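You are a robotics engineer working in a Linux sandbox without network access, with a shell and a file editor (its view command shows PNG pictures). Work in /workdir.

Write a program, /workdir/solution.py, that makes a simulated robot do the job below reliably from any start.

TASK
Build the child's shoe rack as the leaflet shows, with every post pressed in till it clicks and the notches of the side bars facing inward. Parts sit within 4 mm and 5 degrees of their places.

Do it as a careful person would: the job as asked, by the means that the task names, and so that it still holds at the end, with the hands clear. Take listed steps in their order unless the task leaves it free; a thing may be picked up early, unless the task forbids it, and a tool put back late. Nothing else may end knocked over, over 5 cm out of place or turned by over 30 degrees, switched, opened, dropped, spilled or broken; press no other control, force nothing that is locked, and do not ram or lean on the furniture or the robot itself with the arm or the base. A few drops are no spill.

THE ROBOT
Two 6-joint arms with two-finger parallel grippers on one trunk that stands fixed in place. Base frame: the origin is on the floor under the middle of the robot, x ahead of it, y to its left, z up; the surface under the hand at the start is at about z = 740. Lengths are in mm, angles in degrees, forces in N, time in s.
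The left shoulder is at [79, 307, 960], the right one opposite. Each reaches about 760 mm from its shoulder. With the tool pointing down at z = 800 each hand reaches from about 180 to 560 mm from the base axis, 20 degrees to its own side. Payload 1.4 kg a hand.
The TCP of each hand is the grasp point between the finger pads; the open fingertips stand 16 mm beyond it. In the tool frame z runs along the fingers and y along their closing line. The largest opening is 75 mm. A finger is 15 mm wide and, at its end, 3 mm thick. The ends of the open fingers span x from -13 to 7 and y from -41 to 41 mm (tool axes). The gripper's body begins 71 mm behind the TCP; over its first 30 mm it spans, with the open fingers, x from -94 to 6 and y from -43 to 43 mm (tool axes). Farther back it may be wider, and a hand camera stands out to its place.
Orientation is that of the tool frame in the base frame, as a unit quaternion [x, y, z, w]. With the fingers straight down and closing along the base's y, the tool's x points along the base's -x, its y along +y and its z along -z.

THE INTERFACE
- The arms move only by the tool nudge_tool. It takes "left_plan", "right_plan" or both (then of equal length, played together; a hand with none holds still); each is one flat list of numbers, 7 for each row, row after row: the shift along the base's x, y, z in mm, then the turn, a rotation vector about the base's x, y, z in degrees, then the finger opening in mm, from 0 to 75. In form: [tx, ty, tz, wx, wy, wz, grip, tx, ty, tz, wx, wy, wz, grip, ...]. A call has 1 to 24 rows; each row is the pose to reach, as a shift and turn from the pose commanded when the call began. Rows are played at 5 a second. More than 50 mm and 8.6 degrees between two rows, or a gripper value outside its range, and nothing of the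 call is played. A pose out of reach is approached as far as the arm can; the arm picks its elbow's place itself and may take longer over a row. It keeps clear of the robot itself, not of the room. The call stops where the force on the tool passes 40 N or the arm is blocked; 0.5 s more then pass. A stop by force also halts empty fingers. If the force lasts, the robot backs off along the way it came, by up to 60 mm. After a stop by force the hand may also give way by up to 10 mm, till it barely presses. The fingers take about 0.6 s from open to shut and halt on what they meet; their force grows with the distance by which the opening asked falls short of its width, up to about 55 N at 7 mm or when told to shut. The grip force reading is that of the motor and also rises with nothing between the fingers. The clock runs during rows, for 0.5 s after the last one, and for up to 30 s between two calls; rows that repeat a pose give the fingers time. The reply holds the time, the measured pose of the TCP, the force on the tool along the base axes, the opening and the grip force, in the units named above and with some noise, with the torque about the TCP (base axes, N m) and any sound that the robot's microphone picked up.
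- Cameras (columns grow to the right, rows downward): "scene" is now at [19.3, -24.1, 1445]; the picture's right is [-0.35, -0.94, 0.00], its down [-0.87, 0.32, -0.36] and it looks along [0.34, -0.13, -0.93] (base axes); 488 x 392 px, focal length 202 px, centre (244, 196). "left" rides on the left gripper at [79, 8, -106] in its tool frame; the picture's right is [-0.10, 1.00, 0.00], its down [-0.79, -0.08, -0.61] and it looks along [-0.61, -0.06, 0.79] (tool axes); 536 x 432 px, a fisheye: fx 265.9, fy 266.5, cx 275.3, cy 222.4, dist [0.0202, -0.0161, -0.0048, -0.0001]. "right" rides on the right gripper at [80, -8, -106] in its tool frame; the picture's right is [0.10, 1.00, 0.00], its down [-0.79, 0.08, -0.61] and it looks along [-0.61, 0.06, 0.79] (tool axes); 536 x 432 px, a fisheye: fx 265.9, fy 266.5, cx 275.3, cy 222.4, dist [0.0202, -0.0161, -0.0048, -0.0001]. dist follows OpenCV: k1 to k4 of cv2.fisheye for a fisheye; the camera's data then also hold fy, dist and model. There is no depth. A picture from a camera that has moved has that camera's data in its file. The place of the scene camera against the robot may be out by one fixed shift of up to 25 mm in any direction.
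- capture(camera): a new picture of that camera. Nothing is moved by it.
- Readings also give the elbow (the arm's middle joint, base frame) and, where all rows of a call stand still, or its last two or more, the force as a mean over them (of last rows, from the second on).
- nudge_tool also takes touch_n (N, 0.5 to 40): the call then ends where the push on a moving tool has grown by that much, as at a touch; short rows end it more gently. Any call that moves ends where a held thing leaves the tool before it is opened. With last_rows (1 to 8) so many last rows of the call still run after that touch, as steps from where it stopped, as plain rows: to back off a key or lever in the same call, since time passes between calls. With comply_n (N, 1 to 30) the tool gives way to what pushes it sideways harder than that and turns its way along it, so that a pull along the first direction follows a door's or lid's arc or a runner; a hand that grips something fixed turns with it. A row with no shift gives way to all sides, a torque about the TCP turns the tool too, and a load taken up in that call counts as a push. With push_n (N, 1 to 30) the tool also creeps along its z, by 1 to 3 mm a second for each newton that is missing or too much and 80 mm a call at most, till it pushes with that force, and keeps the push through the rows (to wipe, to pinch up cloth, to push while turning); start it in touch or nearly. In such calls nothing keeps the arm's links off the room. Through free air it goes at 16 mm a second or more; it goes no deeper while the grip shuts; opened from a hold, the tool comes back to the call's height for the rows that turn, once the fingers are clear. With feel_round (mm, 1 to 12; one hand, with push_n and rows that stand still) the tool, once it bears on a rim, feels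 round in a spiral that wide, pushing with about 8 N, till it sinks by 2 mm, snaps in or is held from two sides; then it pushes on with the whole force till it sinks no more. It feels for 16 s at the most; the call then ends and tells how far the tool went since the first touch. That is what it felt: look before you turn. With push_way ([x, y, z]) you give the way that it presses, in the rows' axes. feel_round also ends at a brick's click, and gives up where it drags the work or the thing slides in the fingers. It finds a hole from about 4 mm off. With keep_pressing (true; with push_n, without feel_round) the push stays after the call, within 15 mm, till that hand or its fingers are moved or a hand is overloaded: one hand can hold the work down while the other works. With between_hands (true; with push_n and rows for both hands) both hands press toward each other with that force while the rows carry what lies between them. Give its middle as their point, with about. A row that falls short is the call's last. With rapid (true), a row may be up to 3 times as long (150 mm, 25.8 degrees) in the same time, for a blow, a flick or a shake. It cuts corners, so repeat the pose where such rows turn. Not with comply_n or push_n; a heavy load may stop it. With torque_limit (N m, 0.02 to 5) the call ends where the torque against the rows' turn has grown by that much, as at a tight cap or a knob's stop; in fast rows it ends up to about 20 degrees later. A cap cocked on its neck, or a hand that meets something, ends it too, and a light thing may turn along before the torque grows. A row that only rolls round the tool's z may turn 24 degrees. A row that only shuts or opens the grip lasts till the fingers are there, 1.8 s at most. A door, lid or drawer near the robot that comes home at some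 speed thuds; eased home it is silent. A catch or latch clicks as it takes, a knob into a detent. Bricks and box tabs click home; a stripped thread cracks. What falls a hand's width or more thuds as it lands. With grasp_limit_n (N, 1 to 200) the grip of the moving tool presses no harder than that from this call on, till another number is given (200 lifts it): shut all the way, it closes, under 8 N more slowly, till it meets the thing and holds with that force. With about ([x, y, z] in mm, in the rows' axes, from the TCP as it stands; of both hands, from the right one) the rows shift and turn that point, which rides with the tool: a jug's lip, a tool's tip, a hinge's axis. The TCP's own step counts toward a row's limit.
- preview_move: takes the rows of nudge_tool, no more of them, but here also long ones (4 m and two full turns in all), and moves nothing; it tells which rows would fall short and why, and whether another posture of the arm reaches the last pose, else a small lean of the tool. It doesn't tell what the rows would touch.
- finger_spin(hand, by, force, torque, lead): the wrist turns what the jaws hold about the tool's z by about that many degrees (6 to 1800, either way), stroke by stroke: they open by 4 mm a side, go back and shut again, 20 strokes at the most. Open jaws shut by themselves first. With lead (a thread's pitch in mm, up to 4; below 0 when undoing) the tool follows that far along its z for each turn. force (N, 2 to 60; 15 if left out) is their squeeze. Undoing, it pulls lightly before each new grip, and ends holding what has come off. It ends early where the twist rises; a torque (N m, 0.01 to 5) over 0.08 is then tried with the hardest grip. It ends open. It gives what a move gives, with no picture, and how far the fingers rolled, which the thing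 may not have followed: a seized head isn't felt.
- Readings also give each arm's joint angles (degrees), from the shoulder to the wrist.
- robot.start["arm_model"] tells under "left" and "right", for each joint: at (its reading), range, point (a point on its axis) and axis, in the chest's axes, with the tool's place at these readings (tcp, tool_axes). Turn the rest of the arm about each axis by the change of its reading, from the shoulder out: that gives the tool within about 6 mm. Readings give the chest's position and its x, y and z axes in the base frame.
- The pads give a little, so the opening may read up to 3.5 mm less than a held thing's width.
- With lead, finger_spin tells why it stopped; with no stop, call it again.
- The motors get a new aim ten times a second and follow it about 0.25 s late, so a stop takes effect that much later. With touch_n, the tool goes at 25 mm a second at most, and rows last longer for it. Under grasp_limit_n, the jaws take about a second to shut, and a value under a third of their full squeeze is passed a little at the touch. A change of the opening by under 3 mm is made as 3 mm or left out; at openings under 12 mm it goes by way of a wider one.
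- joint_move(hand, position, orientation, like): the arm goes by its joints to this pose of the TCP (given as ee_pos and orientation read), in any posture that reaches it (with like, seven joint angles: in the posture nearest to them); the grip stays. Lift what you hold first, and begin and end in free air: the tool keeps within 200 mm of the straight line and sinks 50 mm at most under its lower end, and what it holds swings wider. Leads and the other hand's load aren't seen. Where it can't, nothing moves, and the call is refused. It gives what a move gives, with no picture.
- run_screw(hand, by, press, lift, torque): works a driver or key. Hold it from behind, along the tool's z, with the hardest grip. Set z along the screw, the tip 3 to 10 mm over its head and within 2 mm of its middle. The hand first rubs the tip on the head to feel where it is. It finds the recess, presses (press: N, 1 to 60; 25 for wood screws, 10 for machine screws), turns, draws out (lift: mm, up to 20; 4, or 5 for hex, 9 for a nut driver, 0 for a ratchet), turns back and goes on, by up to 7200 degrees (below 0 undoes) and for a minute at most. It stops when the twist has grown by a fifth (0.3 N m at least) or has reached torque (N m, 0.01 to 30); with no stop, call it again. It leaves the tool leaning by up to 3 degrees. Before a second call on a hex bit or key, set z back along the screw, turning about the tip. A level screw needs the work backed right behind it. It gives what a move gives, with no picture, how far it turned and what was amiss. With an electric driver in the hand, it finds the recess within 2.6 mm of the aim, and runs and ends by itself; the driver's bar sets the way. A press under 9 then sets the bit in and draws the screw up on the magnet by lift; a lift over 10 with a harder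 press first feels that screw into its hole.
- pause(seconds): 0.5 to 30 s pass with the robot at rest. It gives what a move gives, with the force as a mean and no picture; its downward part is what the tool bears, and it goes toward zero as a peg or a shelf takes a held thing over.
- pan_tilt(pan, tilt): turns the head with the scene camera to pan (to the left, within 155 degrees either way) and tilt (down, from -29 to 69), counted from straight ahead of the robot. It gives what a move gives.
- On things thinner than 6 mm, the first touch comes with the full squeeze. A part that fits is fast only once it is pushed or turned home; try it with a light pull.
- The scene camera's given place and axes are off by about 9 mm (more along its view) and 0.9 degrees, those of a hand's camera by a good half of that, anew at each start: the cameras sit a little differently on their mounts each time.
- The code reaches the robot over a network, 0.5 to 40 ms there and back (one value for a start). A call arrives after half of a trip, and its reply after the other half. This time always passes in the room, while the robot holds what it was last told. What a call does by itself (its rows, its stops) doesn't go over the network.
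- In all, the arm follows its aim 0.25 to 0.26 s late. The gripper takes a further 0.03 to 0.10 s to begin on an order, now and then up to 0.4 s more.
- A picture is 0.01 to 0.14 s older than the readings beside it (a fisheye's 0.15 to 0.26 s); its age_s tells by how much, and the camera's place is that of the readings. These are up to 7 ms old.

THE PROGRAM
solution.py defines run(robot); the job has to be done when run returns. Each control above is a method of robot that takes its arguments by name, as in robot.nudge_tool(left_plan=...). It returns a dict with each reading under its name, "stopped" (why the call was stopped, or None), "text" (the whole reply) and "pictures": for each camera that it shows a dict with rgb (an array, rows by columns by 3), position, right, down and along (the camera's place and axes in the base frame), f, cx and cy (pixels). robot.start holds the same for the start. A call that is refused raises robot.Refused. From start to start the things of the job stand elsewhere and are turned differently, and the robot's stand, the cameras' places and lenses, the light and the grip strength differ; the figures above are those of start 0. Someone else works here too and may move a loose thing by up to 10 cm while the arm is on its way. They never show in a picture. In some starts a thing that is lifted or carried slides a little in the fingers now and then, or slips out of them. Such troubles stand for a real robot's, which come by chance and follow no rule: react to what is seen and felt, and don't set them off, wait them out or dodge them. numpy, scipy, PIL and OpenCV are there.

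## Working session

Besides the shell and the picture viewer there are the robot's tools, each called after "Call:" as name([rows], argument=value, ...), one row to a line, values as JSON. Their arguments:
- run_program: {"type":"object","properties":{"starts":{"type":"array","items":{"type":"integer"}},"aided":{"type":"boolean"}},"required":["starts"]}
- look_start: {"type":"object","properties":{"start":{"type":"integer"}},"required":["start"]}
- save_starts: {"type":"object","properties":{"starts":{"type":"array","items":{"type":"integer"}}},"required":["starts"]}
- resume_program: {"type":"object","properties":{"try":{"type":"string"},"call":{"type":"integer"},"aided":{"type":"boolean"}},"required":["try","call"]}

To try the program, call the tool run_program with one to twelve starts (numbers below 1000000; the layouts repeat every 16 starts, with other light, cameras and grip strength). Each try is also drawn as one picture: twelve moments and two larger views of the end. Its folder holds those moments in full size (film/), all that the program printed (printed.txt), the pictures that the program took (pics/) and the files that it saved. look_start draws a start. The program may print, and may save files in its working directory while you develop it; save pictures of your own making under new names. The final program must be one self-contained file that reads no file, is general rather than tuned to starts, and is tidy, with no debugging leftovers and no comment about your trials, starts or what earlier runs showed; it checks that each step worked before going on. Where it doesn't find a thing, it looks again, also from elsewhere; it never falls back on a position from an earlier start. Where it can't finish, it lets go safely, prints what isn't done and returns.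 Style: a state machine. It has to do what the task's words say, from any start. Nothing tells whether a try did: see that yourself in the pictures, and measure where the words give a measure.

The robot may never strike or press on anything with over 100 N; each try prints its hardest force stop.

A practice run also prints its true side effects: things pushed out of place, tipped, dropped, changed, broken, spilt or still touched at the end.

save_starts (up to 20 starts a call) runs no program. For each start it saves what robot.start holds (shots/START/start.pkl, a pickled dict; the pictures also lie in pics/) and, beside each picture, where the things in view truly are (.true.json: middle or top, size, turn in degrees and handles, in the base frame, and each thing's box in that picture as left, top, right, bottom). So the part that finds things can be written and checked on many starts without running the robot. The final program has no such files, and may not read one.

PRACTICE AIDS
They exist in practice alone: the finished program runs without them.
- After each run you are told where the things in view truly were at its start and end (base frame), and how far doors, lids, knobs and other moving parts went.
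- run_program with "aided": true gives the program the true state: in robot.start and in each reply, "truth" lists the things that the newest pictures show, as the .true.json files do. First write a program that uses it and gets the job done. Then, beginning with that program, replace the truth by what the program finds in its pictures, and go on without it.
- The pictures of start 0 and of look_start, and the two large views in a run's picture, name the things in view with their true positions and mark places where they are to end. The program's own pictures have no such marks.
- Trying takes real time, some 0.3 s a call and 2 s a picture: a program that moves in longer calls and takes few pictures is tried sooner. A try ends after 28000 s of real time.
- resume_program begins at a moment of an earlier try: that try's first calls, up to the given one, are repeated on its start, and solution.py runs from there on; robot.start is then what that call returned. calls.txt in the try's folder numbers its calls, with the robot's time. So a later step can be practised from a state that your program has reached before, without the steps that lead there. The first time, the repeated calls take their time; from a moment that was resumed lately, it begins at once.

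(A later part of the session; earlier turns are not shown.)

```bash
cd /workdir; awk 'NR>=440' runs/018_start1/trace.txt | grep -v "^      #.*rows" | cut -c1-330 | head -130
```

```text
#346 secure: lower far rail 
    look #349 left 0.2s known 21 sh0:95/250 po1:100/78 to13:100/122 to14:100/101 mi11:52/108 ra20:95/58 po3:95/39 po7:92/60 | shelf [-2.1 -7.  -0.9]; rail [-2.8 -9.3 -1.1]
       seat misfit [ 0.9 -0.3  0.3  0.1  0.2 -0. ] unsure z 3.23
    look #350 right 0.3s known 21 ra2:67/139 sh0:91/182 mi12:88/72 ra19:84/90 ra18:98/96 ra17:54/85 ra20:97/38 ra16:51/80 ra15:59/71 po5:67/27 po6:59/59 | shelf [-1.9 -7.3 -0.9]; rail [-2.8 -9.7 -1.4]
       seat misfit [ 1.1 -0.3  0.2  0.2  0.3  0.7] unsure z 2.53
    look #353 left 0.3s known 21 sh0:84/421 ra2:64/45 mi12:99/118 mi11:72/119 ra20:92/85 po4:66/41 ra19:49/37 ra18:85/53 po7:93/56 po5:47/45 ra17:53/58 po3:96/51 ra16:48/56 ra15:56/54 po6:37/87 | shelf [-1.9 -7.2 -0.9]; rail [-2.8 -9.6 -1.7]
       seat misfit [ 1.2 -0.3 -0.5  0.1  0.4  1.8] unsure z 1.72
#353 choose: lower far rail 
#353 pick: lower middle rail ('left', 5.0, array([ 312.4, -187.9,  765. ]), array([-0. , -0.3, -1. ]))
    look #358 left 0.2s known 21 ra2:62/94 sh0:77/124 ra19:51/75 ra15:43/94 ra16:51/72 ra17:37/60 ra18:74/47 po6:56/102 | shelf [-1.9 -7.2 -0.9]; rail [-9.1 -7.2  0.7]
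#361 carry: lower middle rail 
#361 fit: lower middle rail ('left', 1.2, array([449.7,  55.1, 878.9]), array([ 0.2, -0.1, -1. ]))
    look #364 left 0.2s known 21 sh0:85/204 mi12:98/64 to14:97/164 po1:85/26 ra20:98/53 po5:40/15 | shelf [-1.5 -5.8 -0.9]; rail [-1.3 -4.5 -0.9]
       misfit [ 36.5 -18.6 -42.4  35.6 -18.1 -39.6] unsure 4.87
    look #367 right 0.3s known 21 sh0:87/240 ra2:70/108 mi12:93/95 ra18:88/86 ra20:87/52 ra17:88/60 ra19:97/36 po4:73/22 po5:86/28 ra16:85/39 ra15:72/18 | shelf [-1.3 -6.  -0.9]; rail [-1.1 -7.3 -2. ]
       misfit [ 38.1 -16.4 -40.9  36.1 -15.1 -36.8] unsure 2.82
    look #372 right 0.3s known 21 sh0:72/138 mi12:88/147 po1:100/34 mi11:77/125 to14:84/89 ra20:78/73 ra19:52/95 po5:98/53 po4:81/64 po3:31/64 po7:100/29 po9:48/23 po10:50/22 | shelf [-1.5 -6.5 -0.9]; rail [-2.9 -7.8  1. ]
       misfit [ 39.6 -16.3 -41.2  37.8 -15.2 -40.5] unsure 1.48
    look #376 right 0.5s known 21 sh0:71/252 mi12:68/106 po1:89/66 to14:96/122 to13:99/132 mi11:88/67 ra20:52/29 ra19:100/22 po4:74/54 po5:79/53 ra18:77/44 po7:98/62 ra17:71/34 po3:100/36 po8:91/82 po9:86/44 po10:96/48 ra16:50/22 ra15:33/15 ra2:33/70 | shelf [-1.2 -7.1 -0.9]; rail [-2.1 -7.8  1.3]
       misfit [ 39.8 -15.8 -40.   38.4 -14.9 -38.4] unsure 1.34
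       hovered [  0.2  -0.5 -20.8   0.5  -0.7 -20.8]
    look #378 right 0.6s known 21 sh0:76/254 mi12:69/101 po1:88/65 to14:97/121 to13:99/132 mi11:90/68 ra20:100/20 ra19:51/43 po4:76/54 po5:89/53 ra18:78/46 po7:94/62 ra17:35/34 po3:100/56 po8:93/82 po9:89/44 po10:100/48 ra16:52/23 ra15:29/14 ra2:36/70 | shelf [-1.1 -7.2 -0.9]; rail [-3.2 -8.6 -0.2]
       misfit [  0.2  -0.6 -20.9   0.6  -0.8 -20.6] unsure 1.60
       hovered [  0.2  -0.6 -20.9   0.6  -0.8 -20.6]
    look #380 right 0.6s known 21 sh0:72/253 mi12:66/105 po1:88/66 to14:96/121 to13:98/132 mi11:93/67 ra20:78/36 ra19:68/38 po4:70/54 po5:87/53 ra18:76/45 po7:89/62 ra17:47/34 po3:100/35 po8:91/82 po9:86/44 po10:100/48 ra16:70/23 ra15:43/14 ra2:38/69 | shelf [-0.1 -7.2 -1. ]; rail [-3.  -8.7  0.4]
       misfit [ 0.9  0.6 -0.7  1.4  0.3 -2.1] unsure 3.44
#380 secure: lower middle rail 
    look #383 left 0.3s known 21 sh0:89/256 mi12:100/50 to14:99/148 po1:92/26 ra19:98/55 ra20:91/66 po3:100/12 po7:0/20 to13:100/15 | shelf [-1.1 -6.8 -0.9]; rail [-1.2 -7.4 -0.9]
       seat misfit [ 0.9 -0.8  0.1 -0.1 -0.1 -0.1] unsure z 3.22
    look #384 right 0.4s known 21 sh0:82/252 mi12:61/106 po1:85/66 to14:95/121 to13:99/132 mi11:85/92 ra20:85/75 ra19:58/66 po4:69/54 po5:81/53 ra18:77/44 po7:92/62 ra17:47/34 po3:100/40 po8:91/82 po9:86/44 po10:96/48 ra16:55/22 ra15:38/13 ra2:43/68 | shelf [-0.9 -7.1 -1. ]; rail [-1.  -7.7 -0.7]
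       seat misfit [ 1.  -0.8 -0.6 -0.2 -0.1  0.1] unsure z 2.09
    look #387 left 0.3s known 21 sh0:86/287 ra2:12/16 mi12:98/121 mi11:35/69 ra19:74/90 ra20:88/91 ra17:97/38 ra16:100/26 ra15:86/44 po5:61/38 po3:90/40 po4:100/28 po6:60/57 | shelf [-0.9 -7.1 -1. ]; rail [-1.1 -7.8 -0.8]
       seat misfit [ 1.  -0.8 -0.6 -0.2 -0.1  0.1] unsure z 1.47
#387 choose: lower middle rail 
#387 pick: lower near rail ('left', 8.7, array([ 312.3, -227.4,  767.3]), array([-0. , -0.5, -0.9]))
    look #392 left 0.3s known 21 ra2:72/89 ra18:51/76 ra15:47/74 ra16:52/62 ra17:50/48 po6:60/102 | shelf [-1.  -7.1 -1. ]; rail [-10.3  -8.    0. ]
#396 carry: lower near rail 
#396 fit: lower near rail ('left', 1.1, array([417. ,  79.4, 883. ]), array([ 0.2, -0.1, -1. ]))
    look #399 left 0.3s known 21 sh0:97/204 mi12:97/70 to14:96/161 ra20:77/83 ra19:98/55 po4:89/19 po1:86/21 to13:100/16 | shelf [-1.1 -6.6 -1. ]; rail [-0.3 -5.8  0.3]
       misfit [ 36.4 -18.6 -40.3  35.9 -18.2 -38. ] unsure 4.84
    look #402 right 0.4s known 21 sh0:87/206 mi12:93/128 po1:100/33 mi11:88/105 ra20:81/58 ra19:82/68 ra18:71/83 po5:84/56 po4:97/61 po3:80/64 | shelf [-0.9 -6.6 -1. ]; rail [-0.7 -5.2  1. ]
       misfit [ 37.1 -19.5 -42.   36.1 -18.8 -35.9] unsure 2.04
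    look #406 right 0.3s known 21 sh0:68/155 ra2:51/180 mi12:62/40 ra19:91/55 ra20:87/63 ra17:90/89 ra18:66/41 ra16:76/80 ra15:86/73 po4:78/54 | shelf [-0.8 -6.8 -1. ]; rail [-1.9 -6.5 -0.2]
       misfit [ 37.5 -17.9 -40.7  38.2 -18.3 -34.7] unsure 1.60
    look #409 right 0.4s known 21 sh0:90/220 ra2:87/104 mi12:77/94 ra20:94/49 ra19:96/47 ra18:100/37 po4:79/43 ra17:98/41 po5:76/37 | shelf [-0.8 -6.7 -1. ]; rail [-1.6 -6.8  0.5]
       misfit [ 37.8 -18.  -40.4  37.2 -17.6 -34.3] unsure 1.35
       hovered [  1.3   0.6 -21.5   2.    0.2 -22.1]
    look #413 right 0.3s known 21 sh0:91/203 ra2:82/102 mi12:75/95 ra18:100/38 ra20:97/34 ra19:100/32 po4:77/43 po5:81/37 ra17:100/41 | shelf [-0.8 -6.7 -1. ]; rail [-1.6 -8.5  0.1]
       misfit [  1.4   1.  -21.7   1.8   0.8 -22.3] unsure 1.38
       hovered [  0.7  -0.6 -19.1   0.5  -0.5 -19. ]
    look #417 right 0.3s known 21 sh0:92/203 ra2:88/102 mi12:67/96 ra20:86/29 ra19:100/24 ra18:96/26 po4:72/40 po5:61/38 ra17:98/42 | shelf [-0.6 -6.6 -1. ]; rail [-2.8 -8.1 -2.1]
       misfit [-0.9 -0.6 -3.5 -1.2 -0.3 -8.1] unsure 3.59
    look #419 left 0.4s known 21 sh0:84/161 to14:97/164 mi12:83/35 po1:96/27 ra20:91/56 ra19:100/41 po5:58/19 to13:100/14 | shelf [-1.4 -4.1 -1. ]; rail [-0.6 -6.5 -3.8]
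       misfit [ -3.9   1.  -14.9  -2.2   0.1 -23.3] unsure 3.61
       hovered [ -0.9  -0.5 -18.9  -2.    0.2 -19.4]
    look #423 right 0.4s known 21 sh0:88/199 ra2:87/102 mi12:68/95 ra20:75/36 ra19:100/34 ra18:100/37 po4:56/43 po5:74/38 ra17:95/42 | shelf [-1.1 -5.7 -0.9]; rail [-1.1 -7.7 -1.4]
       misfit [ -1.   -1.  -18.8  -1.5  -0.6 -24.1] unsure 2.94
       hovered [ -0.    1.1 -17.7  -0.3   1.3 -17.4]
    look #426 right 0.4s known 21 sh0:85/205 ra2:89/102 mi12:78/94 ra18:100/26 ra20:94/31 ra19:100/24 po4:82/40 po5:71/38 ra17:98/42 | shelf [-1.  -5.9 -0.9]; rail [-3.4 -6.4 -4.7]
       misfit [ 2.3 -0.7  2.6  1.8 -0.3  5.1] unsure 4.42
#426 secure: lower near rail 
    look #429 left 0.4s known 21 sh0:94/195 mi12:96/53 to14:97/160 ra18:83/64 ra19:97/69 ra20:98/52 po1:100/25 po5:93/14 to13:100/25 | shelf [-1.  -5.5 -0.9]; rail [  2.7 -10.3   0.6]
       seat misfit [-4.1  4.1 -1.6 -3.8  3.9 -1.4] unsure z 3.20
    look #430 right 0.3s known 21 sh0:78/215 ra2:89/102 mi12:79/95 ra18:96/50 ra20:96/49 ra19:96/46 po4:88/40 po5:55/38 ra17:100/42 | shelf [-0.7 -5.8 -0.9]; rail [  3.3 -11.    2.9]
       seat misfit [-4.4  4.3 -3.9 -4.3  4.3 -3.8] unsure z 2.94
    look #433 left 0.4s known 21 sh0:89/278 mi12:90/100 po1:88/57 to14:98/156 to13:100/137 ra18:68/65 ra19:93/41 po4:100/44 ra20:95/19 po9:53/60 ra17:77/35 po10:100/54 ra16:35/20 po8:0/21 ra2:45/77 | shelf [-0.5 -6.1 -0.9]; rail [  2.9 -11.6   3.9]
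       seat misfit [-3.7  4.6 -5.5 -3.8  4.6 -3.9] unsure z 2.09
    look #436 right 0.3s known 21 sh0:82/160 ra2:68/129 mi12:95/55 ra19:100/44 ra18:58/38 ra20:94/62 ra17:63/65 ra16:48/42 ra15:47/15 | shelf [-0.6 -6.2 -0.9]; rail [  2.7 -11.7   4. ]
       seat misfit [-3.7  4.8 -5.5 -3.5  4.7 -4.1] unsure z 2.08
  TROUBLE the rail has not sunk into its place
#436 recover: lower near rail 
#436 choose: lower near rail 
#436 pick: lower near rail ('left', 5.5, array([444.5, 112.1, 883.8]), array([ 0.2, -0.1, -1. ]))
    look #439 left 0.3s known 21 sh0:96/188 to14:98/160 po1:95/37 ra18:68/79 ra19:90/59 ra20:95/59 to13:100/53 po5:0/15 mi12:100/15 | shelf [-0.6 -6.  -0.9]; rail [  0.8 -10.7   4.2]
#442 carry: lower near rail 
#442 fit: lower near rail ('left', 1.4, array([444.4, 122.5, 878.8]), array([ 0.2, -0.1, -1. ]))
    look #446 left 0.2s known 21 sh0:96/183 to14:98/143 mi12:96/57 ra19:88/77 ra20:79/80 po5:58/33 ra17:60/15 ra15:68/19 po6:6/16 | shelf [-1.5 -6.7 -0.9]; rail [-0.4 -1.5  4.2]
       misfit [ 34.1 -23.1 -40.9  33.3 -22.6 -39.2] unsure 4.89
    look #449 right 0.3s known 21 sh0:75/219 ra2:55/190 mi12:52/50 ra19:84/63 ra20:83/70 ra17:83/88 ra18:96/46 ra16:51/80 ra15:51/73 po4:82/51 po3:97/33 po5:94/18 | shelf [-1.8 -6.5 -0.9]; rail [ -4.7 -12.9  -6.1]
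       misfit [ 40.  -12.5 -34.8  35.5  -9.9 -24.6] unsure 2.60
    look #451 right 0.3s known 21 sh0:73/163 ra2:59/158 mi12:58/48 ra17:73/84 po4:82/51 ra16:52/77 ra19:75/40 ra18:62/26 ra20:83/46 ra15:50/68 po5:88/32 po6:48/56 | shelf [-1.8 -6.3 -0.9]; rail [ -7.2 -13.4  -0.6]
       misfit [ 43.  -12.1 -42.   37.4  -9.  -28.5] unsure 2.25
    look #455 right 0.3s known 21 sh0:83/208 mi12:93/110 po1:98/47 mi11:78/119 to14:71/24 ra20:81/74 ra19:77/90 ra18:52/93 po4:83/52 po3:71/63 po7:95/21 po10:50/12 | shelf [-2.2 -6.3 -0.9]; rail [ -8.9 -15.4   0.7]
       misfit [ 42.9  -9.  -38.   42.   -8.5 -33. ] unsure 1.40
       hovered [  0.1   0.3 -19.5   0.9  -0.2 -20.6]
    look #459 right 0.3s known 21 sh0:85/206 mi12:94/102 po1:100/47 mi11:69/96 to14:76/25 ra20:85/75 ra19:78/90 ra18:60/96 po4:87/52 po3:70/64 po7:95/20 | shelf [-2.3 -6.3 -0.9]; rail [ -9.1 -16.4   1.8]
       misfit [  0.1   0.7 -19.9   1.2  -0.  -21.4] unsure 1.65
       hovered [  0.1   0.7 -19.9   1.2  -0.  -21.4]
    look #461 right 0.3s known 21 sh0:83/206 mi12:81/107 po1:100/46 mi11:73/102 to14:79/24 ra20:82/79 ra19:88/68 ra18:55/64 po4:85/52 po3:70/64 po7:90/21 | shelf [-1.3 -6.1 -0.9]; rail [ -9.2 -16.9   0.8]
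       misfit [ -3.8  -2.2 -16.   -9.1   0.1   4.7] unsure 3.22
    look #463 left 0.2s known 21 sh0:82/189 to14:100/110 ra20:84/76 ra19:100/42 ra17:50/12 po7:100/13 po1:81/16 ra2:78/18 mi12:100/14 | shelf [-1.4 -5.9 -0.9]; rail [ -7.9 -16.5   1. ]
       misfit [ -4.9  -2.6 -31.7 -10.9   0.2 -10. ] unsure 3.14
       hovered [  0.4  -1.2 -18.6  -0.5  -0.7 -19.1]
    look #466 right 0.4s known 21 sh0:85/206 mi12:93/102 po1:98/48 mi11:82/94 to14:64/25 ra20:84/80 ra19:78/90 ra18:65/97 po4:69/52 po3:73/64 po7:100/21 | shelf [-2.1 -6.5 -0.9]; rail [ -8.9 -17.    1.8]
       misfit [  0.2  -1.6 -18.9  -1.   -1.  -18.3] unsure 3.03
       hovered [  0.1  -0.8 -19.9   0.1  -0.8 -19.6]
    look #469 right 0.3s known 21 sh0:78/206 mi12:45/107 po1:98/48 mi11:52/101 to14:68/25 ra20:85/81 ra19:89/64 ra18:49/61 po4:88/51 po3:66/64 po7:95/21 | shelf [-1.2 -6.2 -0.9]; rail [-10.1 -16.3   1.8]
       misfit [-5.4 -0.2 -9.3 -7.3  0.8 -2.1] unsure 4.54
    look #471 left 0.3s known 21 sh0:98/182 to14:99/75 ra20:82/67 ra19:100/42 mi12:80/20 po5:33/15 ra15:43/14 ra2:82/28 | shelf [-1.3 -7.3 -0.9]; rail [ -8.8 -17.2   4.2]
       misfit [ -7.1  -0.2 -26.5  -8.4   0.5 -19.6] unsure 4.48
       hovered [ -1.4   0.4 -21.1  -1.    0.1 -20. ]
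    look #473 right 0.3s known 21 sh0:86/207 mi12:91/101 po1:100/48 mi11:84/96 to14:65/26 ra20:81/75 ra19:84/90 ra18:74/90 po4:77/52 po3:75/64 po7:95/22 po10:62/13 | shelf [-2.2 -6.6 -0.9]; rail [-3.4 -6.8  1.5]
       misfit [ -5.9  -9.7 -26.4 -10.1  -7.7 -10.3] unsure 1.79
       hovered [  1.6  -0.6 -20.1   0.4   0.2 -20.6]
    look #477 right 0.3s known 21 sh0:86/208 mi12:93/107 po1:100/49 mi11:71/110 to14:68/28 ra20:85/75 ra19:94/52 ra18:17/42 po4:81/52 po3:75/64 po7:95/22 po10:42/12 | shelf [-2.  -6.9 -0.9]; rail [-4.  -7.9  1.7]
       misfit [ 1.3 -0.2 -2.2  0.3  0.4 -3. ] unsure 10.46
#477 secure: lower near rail 
    look #480 left 0.6s known 21 sh0:99/159 to14:99/69 ra18:92/72 mi12:94/48 ra20:93/58 ra19:91/45 ra15:43/21 po6:23/64 ra17:62/21 ra2:76/41 | shelf [-1.2 -5.2 -1. ]; rail [-1.8 -6.6 -0.7]
       seat misfit [-0.4  0.9 -0.2  1.1  0.  -0. ] unsure z 3.28
    look #481 right 0.5s known 21 sh0:85/207 mi12:93/108 po1:100/49 mi11:73/115 to14:59/27 ra20:82/74 ra19:91/53 ra18:27/45 po4:77/52 po3:75/64 po7:91/22 po10:42/12 | shelf [-1.8 -6.7 -1. ]; rail [-2.5 -7.9 -0.8]
       seat misfit [-0.3  0.9 -0.2  1.2 -0.1 -0. ] unsure z 3.28
    look #484 left 0.5s known 21 sh0:79/297 ra2:94/109 mi12:98/115 mi11:21/57 ra19:91/90 ra18:84/81 ra20:82/83 po4:90/50 ra17:75/73 ra16:51/74 ra15:88/73 po5:58/33 po3:97/34 po6:73/93 | shelf [-1.8 -6.4 -1. ]; rail [-2.4 -7.7 -1.9]
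       seat misfit [-0.4  0.9  2.   1.1 -0.1 -0. ] unsure z 1.81
    look #489 right 0.3s known 21 ra2:77/124 sh0:81/114 mi12:77/93 ra17:100/64 ra16:54/65 ra20:100/29 ra19:100/23 po4:64/36 ra18:100/14 po6:48/100 po5:75/32 ra15:57/40 | shelf [-1.7 -6.3 -1. ]; rail [-2.5 -7.7 -2. ]
       seat misfit [-0.2  0.9  2.1  1.3  0.   0. ] unsure z 1.81
#489 choose: lower near rail 
#489 pick: upper far left post ('left', 11.1, array([319.7, 294.9, 765.2]), array([-0.,  0., -1.]))
    look #492 left 0.2s known 21 sh0:90/103 to14:94/140 to13:96/137 po5:91/32 po4:100/16 po1:65/34 ra2:31/16 | shelf [-1.8 -5.9 -1.1]; top bar [ 2.9 -2.5  0.4]
#496 carry: upper far left post 
#496 set_down: upper far left post ('left', 10.6, array([326.6, 276.7, 764.6]), array([ 0.,  0., -1.]))
    look #499 left 0.2s known 21 sh0:78/65 to14:89/54 po7:87/31 po1:7/29 | shelf [-1.8 -6.1 -1.1]; top bar [ 0.5 -1.2 -2.8]
#503 choose: upper far left post 
  TROUBLE no hand can bring a post there
#503 recover: upper far left post 
#503 choose: upper far left post 
  TROUBLE no hand can bring a post there
#503 recover: upper far left post 
#503 choose: upper far left post 
  TROUBLE no hand can bring a post there
#503 recover: upper far left post 
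```

```bash
cd /workdir/dev; python t34.py 18 222 224 91 93; cat ../mont.py
```

```text
222 21 sh0:67/217 po1:97/70 po7:97/67 po3:100/84 po8:100/44 po4:100/82 po10:100/42 to14:80/20
224 21 sh0:53/206 po1:36/67 po7:100/62 po3:93/84 po8:43/44 po4:93/82 po10:88/43 to14:78/18
91 21 sh0:94/295 po1:94/53 mi12:96/54 to14:91/102 ra19:69/58 ra20:45/74 ra18:90/29 to13:89/46 mi11:73/41 po4:58/33 po3:91/46 po9:29/38 po10:0/38 ra2:50/14
93 21 sh0:91/280 po1:100/63 mi12:96/53 to14:91/102 ra19:74/58 ra20:43/74 to13:100/47 mi11:78/41 ra18:65/31 po4:73/22 po3:93/45 po9:46/39 po10:0/38 ra2:43/14
import sys, cv2, numpy as np
def mont(files, out, cols=2, s=1.0):
    ims=[cv2.imread(f) if isinstance(f,str) else f for f in files]
    ims=[cv2.resize(i,None,fx=s,fy=s,interpolation=cv2.INTER_CUBIC) for i in ims]
    h=max(i.shape[0] for i in ims); w=max(i.shape[1] for i in ims)
    rows=(len(ims)+cols-1)//cols
    M=np.zeros((rows*h,cols*w,3),np.uint8)
    for k,i in enumerate(ims):
        M[(k//cols)*h:(k//cols)*h+i.shape[0],(k%cols)*w:(k%cols)*w+i.shape[1]]=i
    cv2.imwrite(out,M)
if __name__=='__main__':
    mont(sys.argv[4:],sys.argv[1],int(sys.argv[2]),float(sys.argv[3]))
```

View /workdir/v/a.png

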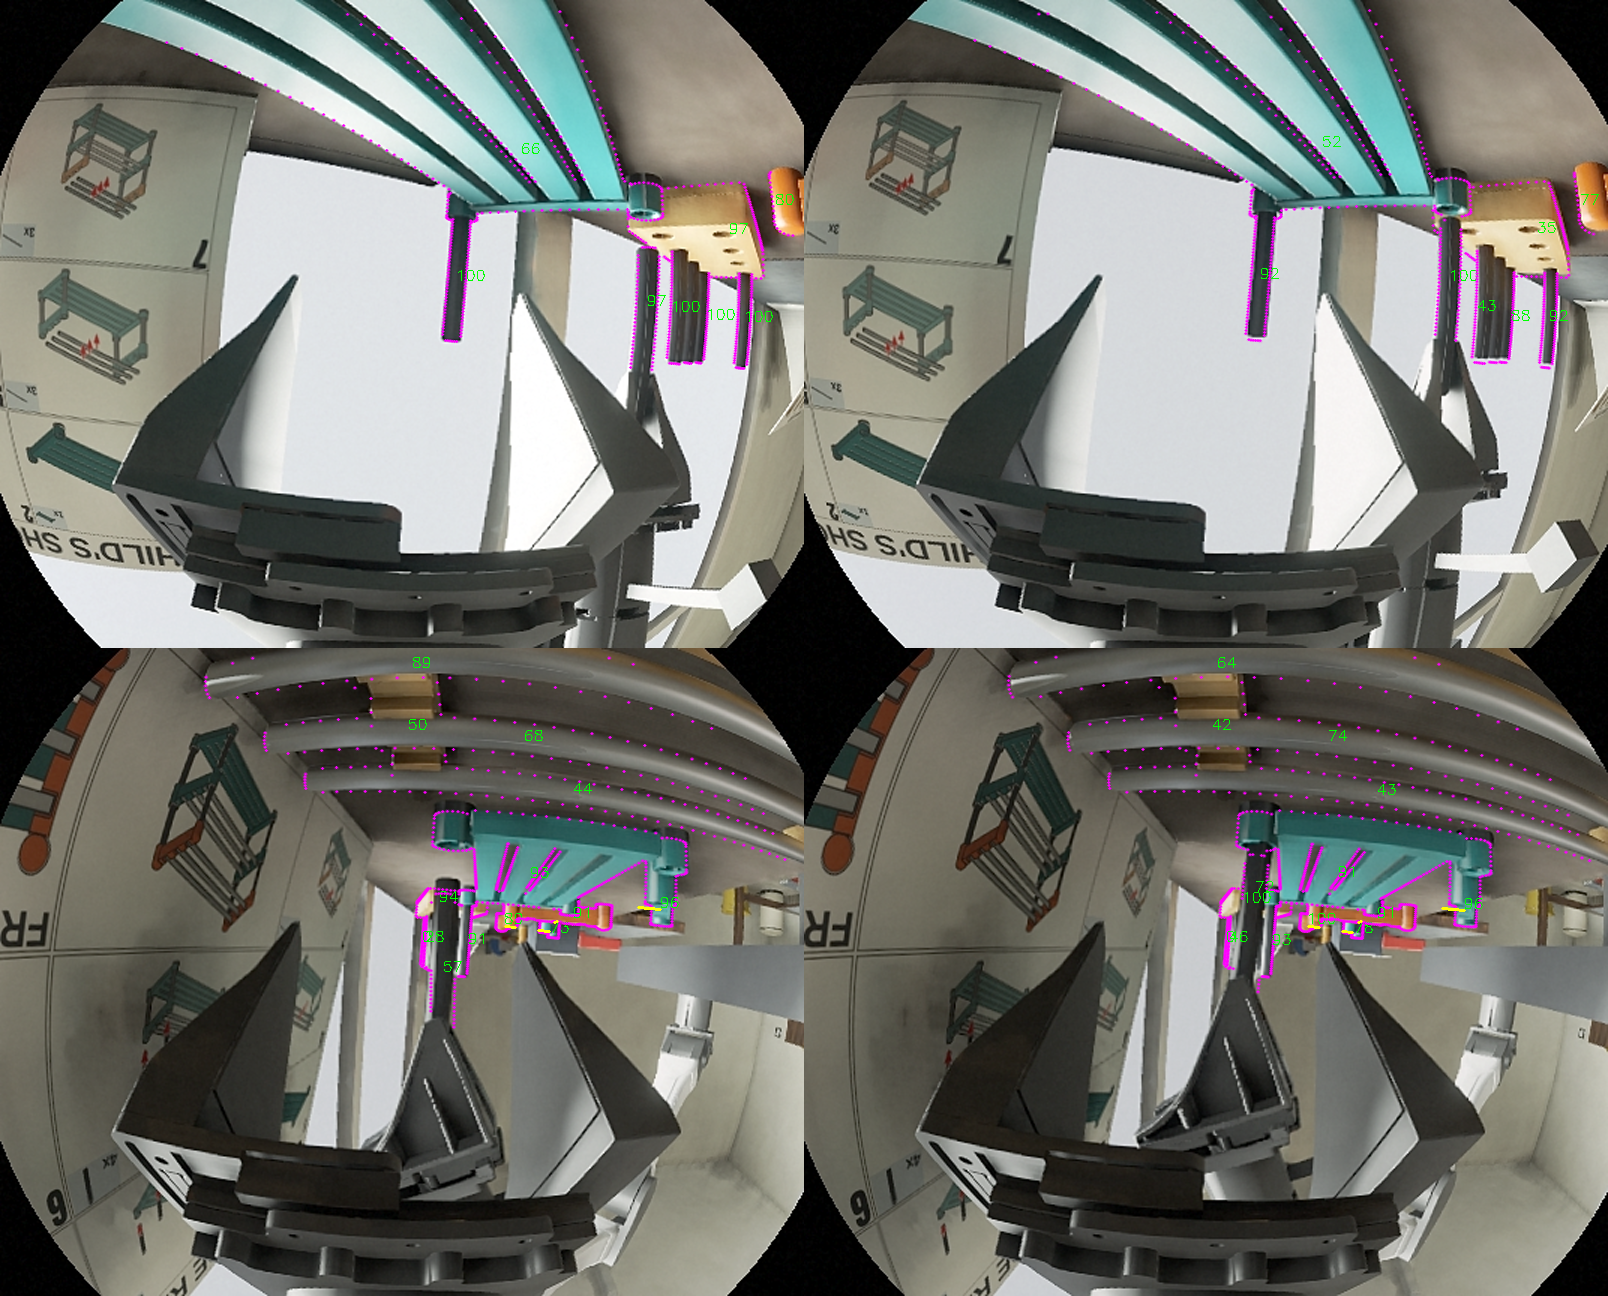

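```bash
cd /workdir/dev; cat > t54.py <<'E'
from common import *
run=int(sys.argv[1])
for n in map(int,sys.argv[2:]):
    job=snap(run,n); b=job.belief; h,p=picture(job.folder,n)
    f0=job.sight.fit
    def fit(view,kind,start,doubt,sur):
        f=f0(view,kind,start,doubt,sur)
        if f and kind in (SHELF,BLOCK):
            print(n,kind.name,'doubt',np.sqrt(np.diag(doubt))/[1,1,1,DEG,DEG,DEG],'moved',local(start,f.pose)/[1,1,1,DEG,DEG,DEG],'sd',np.sqrt(np.diag(np.linalg.inv(f.information+1e-6*np.eye(6))))/[1,1,1,DEG,DEG,DEG],round(f.share,2),f.count)
        return f
    job.sight.fit=fit
    class R:
        def capture(s,camera): return {'pictures':{h:p}}
    job.robot=R(); print('cam',b.camera(h)[:3,3]); v=job.look(h)
E
python t54.py 18 216 219 222 224 230 251 253
```

```text
cam [493.17   5.06 847.37]
216 shelf doubt [1.86 1.79 2.18 0.23 0.34 0.25] moved [-0.19  2.17  0.19  0.25  0.06  0.25] sd [0.96 0.33 0.36 0.18 0.19 0.2 ] 0.83 209
216 post block doubt [0.62 0.59 0.48 0.1  0.13 0.16] moved [-1.37  0.23  1.8   0.2   0.23  0.06] sd [1.08 3.91 1.26 0.27 0.53 0.25] 1.0 82
cam [466.9   -0.51 912.42]
219 shelf doubt [1.64 1.44 1.87 0.18 0.28 0.19] moved [-0.16  0.23 -0.32  0.07  0.05 -0.22] sd [0.71 0.27 0.56 0.21 0.31 0.14] 0.93 191
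219 post block doubt [0.47 0.52 0.44 0.09 0.12 0.13] moved [-0.12  0.05  0.35  0.    0.05 -0.03] sd [0.9  4.42 2.23 0.32 0.7  0.2 ] 0.98 87
cam [339.06  34.78 854.7 ]
222 shelf doubt [1.81 1.48 1.83 0.17 0.3  0.21] moved [ 0.81  0.93  0.97 -0.   -0.25 -0.21] sd [1.26 0.35 0.41 0.21 0.2  0.18] 0.67 217
222 post block doubt [0.5  0.55 0.48 0.09 0.12 0.12] moved [-0.35 -0.02  0.39  0.06  0.06 -0.03] sd [0.98 3.98 1.35 0.21 0.42 0.21] 0.97 70
cam [339.81  34.62 853.98]
224 shelf doubt [0.4  0.23 0.25 0.08 0.07 0.06] moved [-0.25  0.16 -0.26  0.03  0.03  0.01] sd [3.04 0.76 0.93 0.44 0.32 0.41] 0.33 211
224 post block doubt [0.25 0.44 0.27 0.07 0.1  0.08] moved [-0.22 -0.14 -0.07 -0.01  0.02  0.01] sd [ 62.56 316.12 288.77 139.15   9.35  30.63] 0.36 67
224 shelf doubt [5.01 5.   0.25 0.08 0.07 1.12] moved [-6.51  1.83 -0.3   0.07  0.02  0.13] sd [3.09 0.55 0.68 0.34 0.26 0.23] 0.53 206
cam [339.67  34.77 854.73]
230 shelf doubt [0.54 0.52 0.26 0.08 0.07 0.13] moved [-0.69  0.45 -0.58  0.02  0.14  0.06] sd [1.49 0.41 0.49 0.27 0.23 0.19] 0.61 210
230 post block doubt [0.27 0.38 0.3  0.06 0.09 0.07] moved [-0.66 -0.65 -1.33 -0.13  0.02  0.02] sd [1.06 4.24 1.46 0.25 0.51 0.22] 0.94 66
cam [ 177.21 -176.84  928.79]
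251 shelf doubt [2.15 2.16 3.2  0.19 0.33 0.25] moved [-0.44 -0.36 -0.47  0.02  0.03 -0.07] sd [1.16 0.5  0.7  0.25 0.15 0.16] 0.65 245
251 post block doubt [1.51 1.33 0.7  0.1  0.12 0.46] moved [-1.22  0.18 -0.    0.    0.    0.08] sd [ 4.02 12.92  3.93  0.37  0.83  0.52] 0.76 55
cam [ 177.86 -176.53  928.38]
253 shelf doubt [0.38 0.26 0.31 0.08 0.06 0.06] moved [-0.32  0.18 -0.45  0.04  0.03  0.04] sd [1.41 0.64 0.97 0.44 0.27 0.18] 0.58 232
253 post block doubt [0.53 1.07 0.4  0.06 0.09 0.29] moved [-1.16 -1.38 -0.92 -0.09  0.01 -0.1 ] sd [ 6.07 22.92  6.39  1.01  1.9   0.82] 0.55 51
```

```bash
cd /workdir/dev; cat > t55.py <<'E'
from common import *
import re
for run in map(int,sys.argv[1:]):
    folder=glob.glob(f'/workdir/runs/{run:03d}_*')[0]
    ns=sorted(int(f[-7:-4]) for f in glob.glob(folder+'/snaps/look*.pkl')); last={}
    for n in ns:
        h,p=picture(folder,n)
        if h in last:
            m,p0=last[h]; T0=View(h,p0).given; T1=View(h,p).given; d=local(T0,T1)
            if norm(d[:3])<4:
                g0,g1=(cv2.cvtColor(np.ascontiguousarray(x['rgb']),cv2.COLOR_RGB2GRAY) for x in (p0,p))
                mask=np.zeros_like(g0); mask[10:170,120:420]=255
                a=cv2.goodFeaturesToTrack(g0,150,.01,6,mask=mask); c,ok,_=cv2.calcOpticalFlowPyrLK(g0,g1,a,None,winSize=(15,15))
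                fl=np.median((c-a)[ok[:,0]>0][:,0],0)
                print(run,m,n,h,'read',d/[1,1,1,DEG,DEG,DEG],'predicted px',np.array([-d[4]*266-d[0]*1.1,d[3]*266-d[1]*1.1]),'flow',fl,'age',p0.get('age_s'))
        last[h]=(n,p)
E
python t55.py 18 17 16
```

```text
18 63 65 right read [-0.14 -0.02  0.01 -0.01  0.   -0.01] predicted px [ 0.15 -0.02] flow [-0.45  0.51] age 0.197
18 91 93 right read [ 0.05 -0.22  0.17 -0.01  0.06 -0.02] predicted px [-0.34  0.2 ] flow [ 0.22 -0.04] age 0.199
18 93 102 right read [ 0.99 -1.48  0.61 -0.05  0.14  0.16] predicted px [-1.76  1.38] flow [-3.9   1.41] age 0.204
18 102 112 right read [ 0.91 -1.16  0.35 -0.03  0.08  0.14] predicted px [-1.39  1.12] flow [-2.23  1.2 ] age 0.213
18 109 115 left read [-1.37 -1.35  3.22  0.83 -0.24  1.58] predicted px [2.6  5.36] flow [-0.06  4.36] age 0.175
18 138 142 right read [-0.96 -0.22 -0.04 -0.15  0.13 -0.17] predicted px [ 0.45 -0.46] flow [-1.09 -1.31] age 0.201
18 195 198 right read [-0.01 -0.29 -0.76  0.04 -0.17 -0.06] predicted px [0.8 0.5] flow [ 0.37 -0.74] age 0.186
18 222 224 right read [ 0.04  0.11 -0.08 -0.04 -0.07  0.  ] predicted px [ 0.28 -0.3 ] flow [ 1.42 -2.6 ] age 0.195
18 224 230 right read [ 0.33  0.37 -0.7  -0.05  0.02  0.04] predicted px [-0.45 -0.62] flow [ 0.   -0.06] age 0.189
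18 251 253 right read [ 0.14 -0.2   0.24 -0.13  0.    0.11] predicted px [-0.16 -0.4 ] flow [-0.69 -2.13] age 0.206
18 272 276 right read [-0.83  0.75  0.81 -0.19  0.02 -0.16] predicted px [ 0.79 -1.71] flow [ 0.13 -2.56] age 0.196
18 276 280 right read [-1.03  0.52  0.8  -0.13 -0.03 -0.1 ] predicted px [ 1.29 -1.18] flow [ 1.01 -1.7 ] age 0.195
18 280 286 right read [-0.67  0.5   0.38 -0.1  -0.03 -0.08] predicted px [ 0.88 -1.03] flow [ 0.63 -1.15] age 0.2
18 301 305 right read [ 0.31 -0.06  0.87  0.03  0.2   0.05] predicted px [-1.26  0.19] flow [-0.32 -3.31] age 0.208
18 305 309 right read [ 0.3  -0.29  0.51 -0.05  0.09 -0.03] predicted px [-0.76  0.09] flow [-0.28 -7.31] age 0.194
18 309 315 right read [-0.28 -0.4   0.67 -0.04  0.08  0.  ] predicted px [-0.08  0.27] flow [-0.37 -0.33] age 0.201
18 336 338 right read [ 0.1  -0.11  0.43  0.    0.01  0.01] predicted px [-0.18  0.14] flow [-0.94 -0.17] age 0.2
18 338 343 right read [-0.16 -0.33  1.02 -0.01 -0.13 -0.05] predicted px [0.79 0.3 ] flow [0.81 0.01] age 0.203
18 343 346 right read [-0.03 -0.08  0.45  0.01 -0.07 -0.04] predicted px [0.36 0.15] flow [ 0.66 -0.05] age 0.191
18 346 350 right read [-0.19  0.03  0.15  0.03 -0.06 -0.04] predicted px [0.48 0.09] flow [ 0.38 -0.01] age 0.196
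18 376 378 right read [ 0.48  0.14  0.1  -0.07 -0.01  0.08] predicted px [-0.5  -0.48] flow [-0.41 -0.68] age 0.199
18 378 380 right read [ 0.13  0.17  0.21 -0.03  0.02  0.03] predicted px [-0.22 -0.31] flow [-0.41  0.  ] age 0.21
18 380 384 right read [ 0.48  0.24  0.08 -0.07  0.05  0.05] predicted px [-0.73 -0.57] flow [-0.53 -0.76] age 0.214
18 409 413 right read [ 0.12  0.45  0.18  0.08 -0.07  0.12] predicted px [ 0.2  -0.12] flow [0.1  0.46] age 0.199
18 413 417 right read [-0.07  0.34  0.24  0.04 -0.03  0.09] predicted px [ 0.21 -0.2 ] flow [0.27 0.1 ] age 0.193
18 417 423 right read [ 0.03  0.42  0.16  0.03 -0.02  0.11] predicted px [ 0.07 -0.32] flow [-0.4  -0.53] age 0.187
18 423 426 right read [-0.12  0.12 -0.17 -0.   -0.02  0.05] predicted px [ 0.24 -0.15] flow [-0.08 -0.18] age 0.208
18 426 430 right read [-0.04  0.09  0.03  0.01 -0.    0.04] predicted px [ 0.05 -0.04] flow [-0.08 -0.19] age 0.193
18 455 459 right read [ 0.06 -0.77  0.51  0.02  0.05  0.06] predicted px [-0.3   0.94] flow [-0.23  0.38] age 0.194
18 459 461 right read [ 0.   -0.21  0.07  0.    0.02  0.02] predicted px [-0.08  0.25] flow [-0.72 -0.02] age 0.216
18 461 466 right read [ 0.17 -0.53  0.37  0.03  0.05  0.06] predicted px [-0.41  0.71] flow [-0.13  0.91] age 0.214
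18 466 469 right read [ 0.08 -0.43  0.26  0.01  0.02  0.04] predicted px [-0.19  0.51] flow [-0.8  -0.44] age 0.215
18 469 473 right read [ 0.14 -0.24  0.41  0.01  0.02  0.03] predicted px [-0.22  0.31] flow [0.96 1.08] age 0.19
18 473 477 right read [ 0.21 -0.5   0.18  0.01  0.02  0.05] predicted px [-0.32  0.61] flow [-0.41  0.4 ] age 0.19
18 477 481 right read [ 0.09 -0.58 -0.17  0.01  0.    0.04] predicted px [-0.11  0.67] flow [-0.07  0.36] age 0.204
17 315 320 left read [-0.15 -0.51  0.05  0.09 -0.05  0.  ] predicted px [0.39 0.99] flow [0.32 2.  ] age 0.252
17 320 323 left read [ 0.2  -0.3   0.11  0.06 -0.03 -0.  ] predicted px [-0.09  0.59] flow [0.14 0.25] age 0.238
17 323 331 left read [ 0.05 -0.39  0.12  0.09 -0.05  0.01] predicted px [0.16 0.83] flow [0.13 0.87] age 0.236
17 331 334 left read [ 0.07 -0.21  0.04  0.03 -0.01  0.  ] predicted px [-0.03  0.37] flow [0.19 0.26] age 0.236
17 334 339 left read [-0.23 -0.49  0.1   0.09 -0.04  0.01] predicted px [0.42 0.96] flow [-0.05  0.56] age 0.244
17 357 360 left read [-0.1  -0.05 -0.22 -0.02  0.07 -0.01] predicted px [-0.22 -0.03] flow [-0.78 -1.2 ] age 0.251
17 360 365 left read [-0.01 -0.3  -0.66 -0.   -0.02  0.01] predicted px [0.11 0.31] flow [0.04 0.38] age 0.247
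17 365 371 left read [ 0.11 -0.06 -0.31 -0.   -0.01  0.  ] predicted px [-0.06  0.07] flow [0.03 0.22] age 0.26
17 371 374 left read [-0.01 -0.08 -0.11 -0.   -0.01 -0.  ] predicted px [0.03 0.08] flow [-0.03  0.08] age 0.261
17 374 379 left read [ 0.22  0.09 -0.07 -0.   -0.01 -0.01] predicted px [-0.18 -0.12] flow [-0.    0.14] age 0.235
17 379 395 left read [ 0.06  0.36 -0.35 -0.3   0.49 -0.09] predicted px [-2.35 -1.76] flow [-1.57 -1.55] age 0.243
17 395 400 left read [ 0.1  -0.16 -0.32  0.    0.01  0.01] predicted px [-0.14  0.18] flow [-0.1   0.25] age 0.253
17 400 403 left read [ 0.09 -0.09 -0.11 -0.    0.   -0.  ] predicted px [-0.11  0.09] flow [0.  0.1] age 0.239
17 403 408 left read [ 0.21 -0.01 -0.09  0.01 -0.01  0.02] predicted px [-0.19  0.03] flow [0.03 0.24] age 0.259
17 429 432 left read [-0.18  0.31  0.25 -0.04  0.07  0.  ] predicted px [-0.14 -0.53] flow [-1.87  0.6 ] age 0.255
17 432 439 left read [-0.62  0.43  0.7  -0.1   0.02 -0.07] predicted px [ 0.58 -0.92] flow [ 0.04 -1.11] age 0.251
17 439 449 left read [-0.33  0.6   0.58 -0.1   0.03 -0.04] predicted px [ 0.24 -1.1 ] flow [ 0.46 -0.83] age 0.23
17 449 452 left read [-0.17  0.11  0.1  -0.01  0.   -0.01] predicted px [ 0.16 -0.19] flow [ 0.18 -0.3 ] age 0.248
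17 452 457 left read [-0.11  0.2   0.19 -0.02  0.02 -0.01] predicted px [ 0.04 -0.33] flow [ 0.06 -0.17] age 0.232
17 477 480 left read [ 0.17 -0.27  0.19  0.   -0.03  0.05] predicted px [-0.05  0.32] flow [ 1.12 -0.46] age 0.239
17 480 485 left read [ 0.46 -0.54  0.07  0.05  0.04  0.06] predicted px [-0.68  0.82] flow [-0.51  0.41] age 0.251
17 485 490 left read [ 0.18 -0.2   0.07  0.04  0.03  0.05] predicted px [-0.32  0.4 ] flow [-0.42  0.37] age 0.232
17 508 517 right read [ 0.8  -0.14 -0.65 -0.01  0.04  0.08] predicted px [-1.08  0.09] flow [-1.62 -1.22] age 0.248
17 562 565 left read [0.18 0.25 0.56 0.01 0.01 0.07] predicted px [-0.25 -0.23] flow [-1.27  0.69] age 0.242
17 594 597 right read [-0.31 -0.28  0.21 -0.19  0.23 -0.13] predicted px [-0.72 -0.56] flow [ 0.01 -1.89] age 0.243
17 630 637 right read [ 0.32 -0.15  0.53 -0.05  0.13 -0.05] predicted px [-0.94 -0.04] flow [ 0.03 -0.97] age 0.238
17 666 669 right read [-0.88  0.89  0.97 -0.09  0.04 -0.14] predicted px [ 0.77 -1.42] flow [ 1.66 -1.32] age 0.241
17 669 674 right read [-0.36  0.34  0.22 -0.02 -0.01 -0.05] predicted px [ 0.43 -0.45] flow [ 0.24 -0.4 ] age 0.234
17 674 682 right read [-0.73 -0.01  0.24 -0.01  0.   -0.07] predicted px [ 0.79 -0.05] flow [ 0.49 -0.28] age 0.242
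17 682 689 right read [-0.46  0.32  0.21 -0.01 -0.02 -0.05] predicted px [ 0.57 -0.43] flow [ 0.45 -0.32] age 0.226
17 689 699 right read [-0.23  0.28  0.02 -0.01 -0.03 -0.04] predicted px [ 0.39 -0.37] flow [ 0.44 -0.24] age 0.219
16 38 47 right read [-1.43  0.31  0.19 -0.05  0.1  -0.35] predicted px [ 1.11 -0.57] flow [ 2.99 -2.25] age 0.219
16 47 57 right read [-0.73 -0.21  0.11 -0.06  0.01 -0.12] predicted px [ 0.76 -0.04] flow [0.5  0.03] age 0.224
16 100 103 left read [-0.14  0.2   0.65 -0.1   0.05  0.06] predicted px [-0.06 -0.69] flow [-1.89 -1.48] age 0.261
16 136 143 right read [ 0.54 -0.95 -0.36  0.05  0.05  0.1 ] predicted px [-0.82  1.28] flow [-0.45  2.05] age 0.223
16 172 175 right read [-0.25 -0.04  0.2  -0.02  0.05 -0.12] predicted px [ 0.06 -0.04] flow [ 1.56 -1.52] age 0.243
16 207 216 right read [ 0.99 -1.23  0.45 -0.08  0.13  0.12] predicted px [-1.67  0.99] flow [-1.24 -0.55] age 0.249
16 216 223 right read [ 0.5  -0.88  0.43 -0.03  0.06  0.14] predicted px [-0.85  0.8 ] flow [-0.94  0.68] age 0.229
16 223 235 right read [ 0.38  0.17 -0.36  0.04 -0.09  0.08] predicted px [-0.01 -0.01] flow [-0.59  0.3 ] age 0.235
16 270 273 right read [-0.49  0.62  0.16 -0.04 -0.04 -0.12] predicted px [ 0.71 -0.88] flow [ 1.09 -2.28] age 0.236
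16 273 276 right read [-0.24  0.59  0.53 -0.06 -0.   -0.08] predicted px [ 0.27 -0.94] flow [ 0.51 -1.66] age 0.246
16 276 290 right read [-1.37  2.04  0.7  -0.24 -0.02 -0.38] predicted px [ 1.62 -3.36] flow [ 1.92 -3.11] age 0.225
16 326 329 left read [-0.34  0.21 -0.09 -0.03  0.06 -0.09] predicted px [ 0.1  -0.36] flow [-0.97 -0.5 ] age 0.248
16 329 334 left read [-0.43  0.1  -0.12 -0.01 -0.05 -0.03] predicted px [ 0.68 -0.16] flow [ 0.54 -0.25] age 0.258
16 334 339 left read [-0.28  0.19 -0.16 -0.02 -0.03 -0.04] predicted px [ 0.43 -0.3 ] flow [ 0.39 -0.18] age 0.253
16 375 382 left read [-2.09 -1.93 -1.63  0.29 -0.09 -0.43] predicted px [2.72 3.48] flow [4.18 1.61] age 0.253
16 382 385 left read [-0.22 -0.26 -0.12  0.03 -0.   -0.04] predicted px [0.26 0.43] flow [0.27 0.32] age 0.258
16 385 390 left read [-0.1  -0.13 -0.51  0.04 -0.02 -0.05] predicted px [0.2  0.33] flow [0.25 0.49] age 0.24
16 438 443 left read [ 0.17  0.34  0.26  0.08 -0.07  0.04] predicted px [ 0.16 -0.02] flow [0.09 1.67] age 0.258
16 443 446 left read [ 0.15  0.24  0.24 -0.01  0.02 -0.01] predicted px [-0.25 -0.33] flow [-0.12 -0.49] age 0.256
16 446 456 left read [-0.06  0.58  0.74 -0.09  0.   -0.03] predicted px [ 0.06 -1.04] flow [ 0.11 -0.74] age 0.261
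16 456 467 left read [-0.18  0.52  0.63 -0.05 -0.   -0.01] predicted px [ 0.22 -0.82] flow [ 0.11 -0.71] age 0.258
16 449 470 right read [-2.41  1.56  0.53  0.15  1.01  0.15] predicted px [-2.05 -1.04] flow [-4.18  0.78] age 0.219
16 467 473 left read [ 0.04  0.15  0.23 -0.01 -0.01 -0.  ] predicted px [-0.01 -0.2 ] flow [ 0.05 -0.22] age 0.245
16 473 476 left read [ 0.02  0.08  0.12 -0.01 -0.    0.  ] predicted px [-0.01 -0.11] flow [ 0.05 -0.07] age 0.239
16 470 479 right read [-1.65 -0.2  -3.45  0.11  0.6  -0.16] predicted px [-0.96  0.72] flow [1.03 0.98] age 0.248
16 519 524 left read [-0.13 -0.38  0.09  0.09  0.01 -0.06] predicted px [0.08 0.85] flow [-0.21  0.07] age 0.25
16 524 527 left read [-0.07 -0.41 -0.27  0.04 -0.   -0.04] predicted px [0.08 0.65] flow [0.16 0.53] age 0.231
16 527 539 left read [-0.19 -1.02 -0.95  0.1   0.01 -0.09] predicted px [0.17 1.59] flow [0.09 1.63] age 0.256
16 539 550 left read [-0.22 -0.9  -0.45  0.1  -0.03 -0.08] predicted px [0.39 1.45] flow [0.47 1.04] age 0.232
16 550 558 left read [-0.15 -0.49 -0.19  0.04 -0.03 -0.04] predicted px [0.32 0.74] flow [0.05 0.65] age 0.254
16 558 563 left read [ 0.07 -0.01 -0.07  0.01  0.01 -0.01] predicted px [-0.11  0.05] flow [0.13 0.23] age 0.245
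16 553 566 right read [0.13 1.44 3.09 2.82 1.48 0.84] predicted px [-7.02 11.51] flow [-7.32  7.87] age 0.232
16 578 581 left read [-0.08  0.37 -0.19  0.03  0.07  0.06] predicted px [-0.24 -0.26] flow [-2.63  1.23] age 0.262
16 581 584 left read [-0.32  0.42  0.25 -0.03 -0.02 -0.03] predicted px [ 0.45 -0.6 ] flow [ 0.09 -0.3 ] age 0.241
16 594 606 right read [-0.04  1.11 -3.5   0.41 -0.07 -0.25] predicted px [0.37 0.71] flow [1.25 3.7 ] age 0.24
```

```bash
cd /workdir; cat build.py; cat > dev/exp_settle.py <<'E'
import time
def run(robot):
    job = Job(robot); b = job.belief
    rs = np.random.default_rng(3)
    def grey(p): return cv2.cvtColor(np.ascontiguousarray(p['rgb']), cv2.COLOR_RGB2GRAY)
    np.set_printoptions(precision=2, suppress=True, linewidth=200)
    for k in range(5):
        arm = job.arms['right']
        T = tool([rs.uniform(280, 400), rs.uniform(-350, -100), rs.uniform(930, 1000)], rs.uniform(0, 70), rs.uniform(10, 45))
        if k < 4: arm.travel([arm.kin.inverse(T)])
        else: arm.settle(T, -UP)
        q0 = arm.kin.forward(arm.q); ps = []
        for wait in (0, 0.2, 0.3, 0.6):
            time.sleep(wait); r = robot.capture(camera='right'); ps.append((r, r['pictures']['right']))
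        a2 = job.arms['left']; a2.travel([a2.kin.inverse(shifted(b.tool('left'), 30 * UP * (-1) ** k))])
        r = robot.capture(camera='right'); ps.append((r, r['pictures']['right']))
        mask = np.zeros((432, 536), np.uint8); mask[10:170, 120:420] = 255
        g = grey(ps[3][1]); a = cv2.goodFeaturesToTrack(g, 150, .01, 6, mask=mask)
        for r, p in ps:
            c, ok, _ = cv2.calcOpticalFlowPyrLK(g, grey(p), a, None, winSize=(15, 15))
            d = local(View('right', ps[3][1]).given, View('right', p).given)
            print(k, r.get('t'), 'tcp vs nudge', np.array(r['right_ee_pos']) - q0[:3, 3], 'pred', np.array([-d[4]*266-d[0]*1.1, d[3]*266-d[1]*1.1]), 'flow', np.median((c - a)[ok[:, 0] > 0][:, 0], 0))
E
python build.py solution.py dev/exp_settle.py
```

```text
"""Joins src/*.py into one file.  usage: build.py OUT [extra files appended]"""
import glob,sys
parts=[open(f).read().strip('\n') for f in sorted(glob.glob('/workdir/src/[a-z]_*.py'))+sys.argv[2:]]
open(sys.argv[1],'w').write('\n\n\n'.join(parts)+'\n')
```

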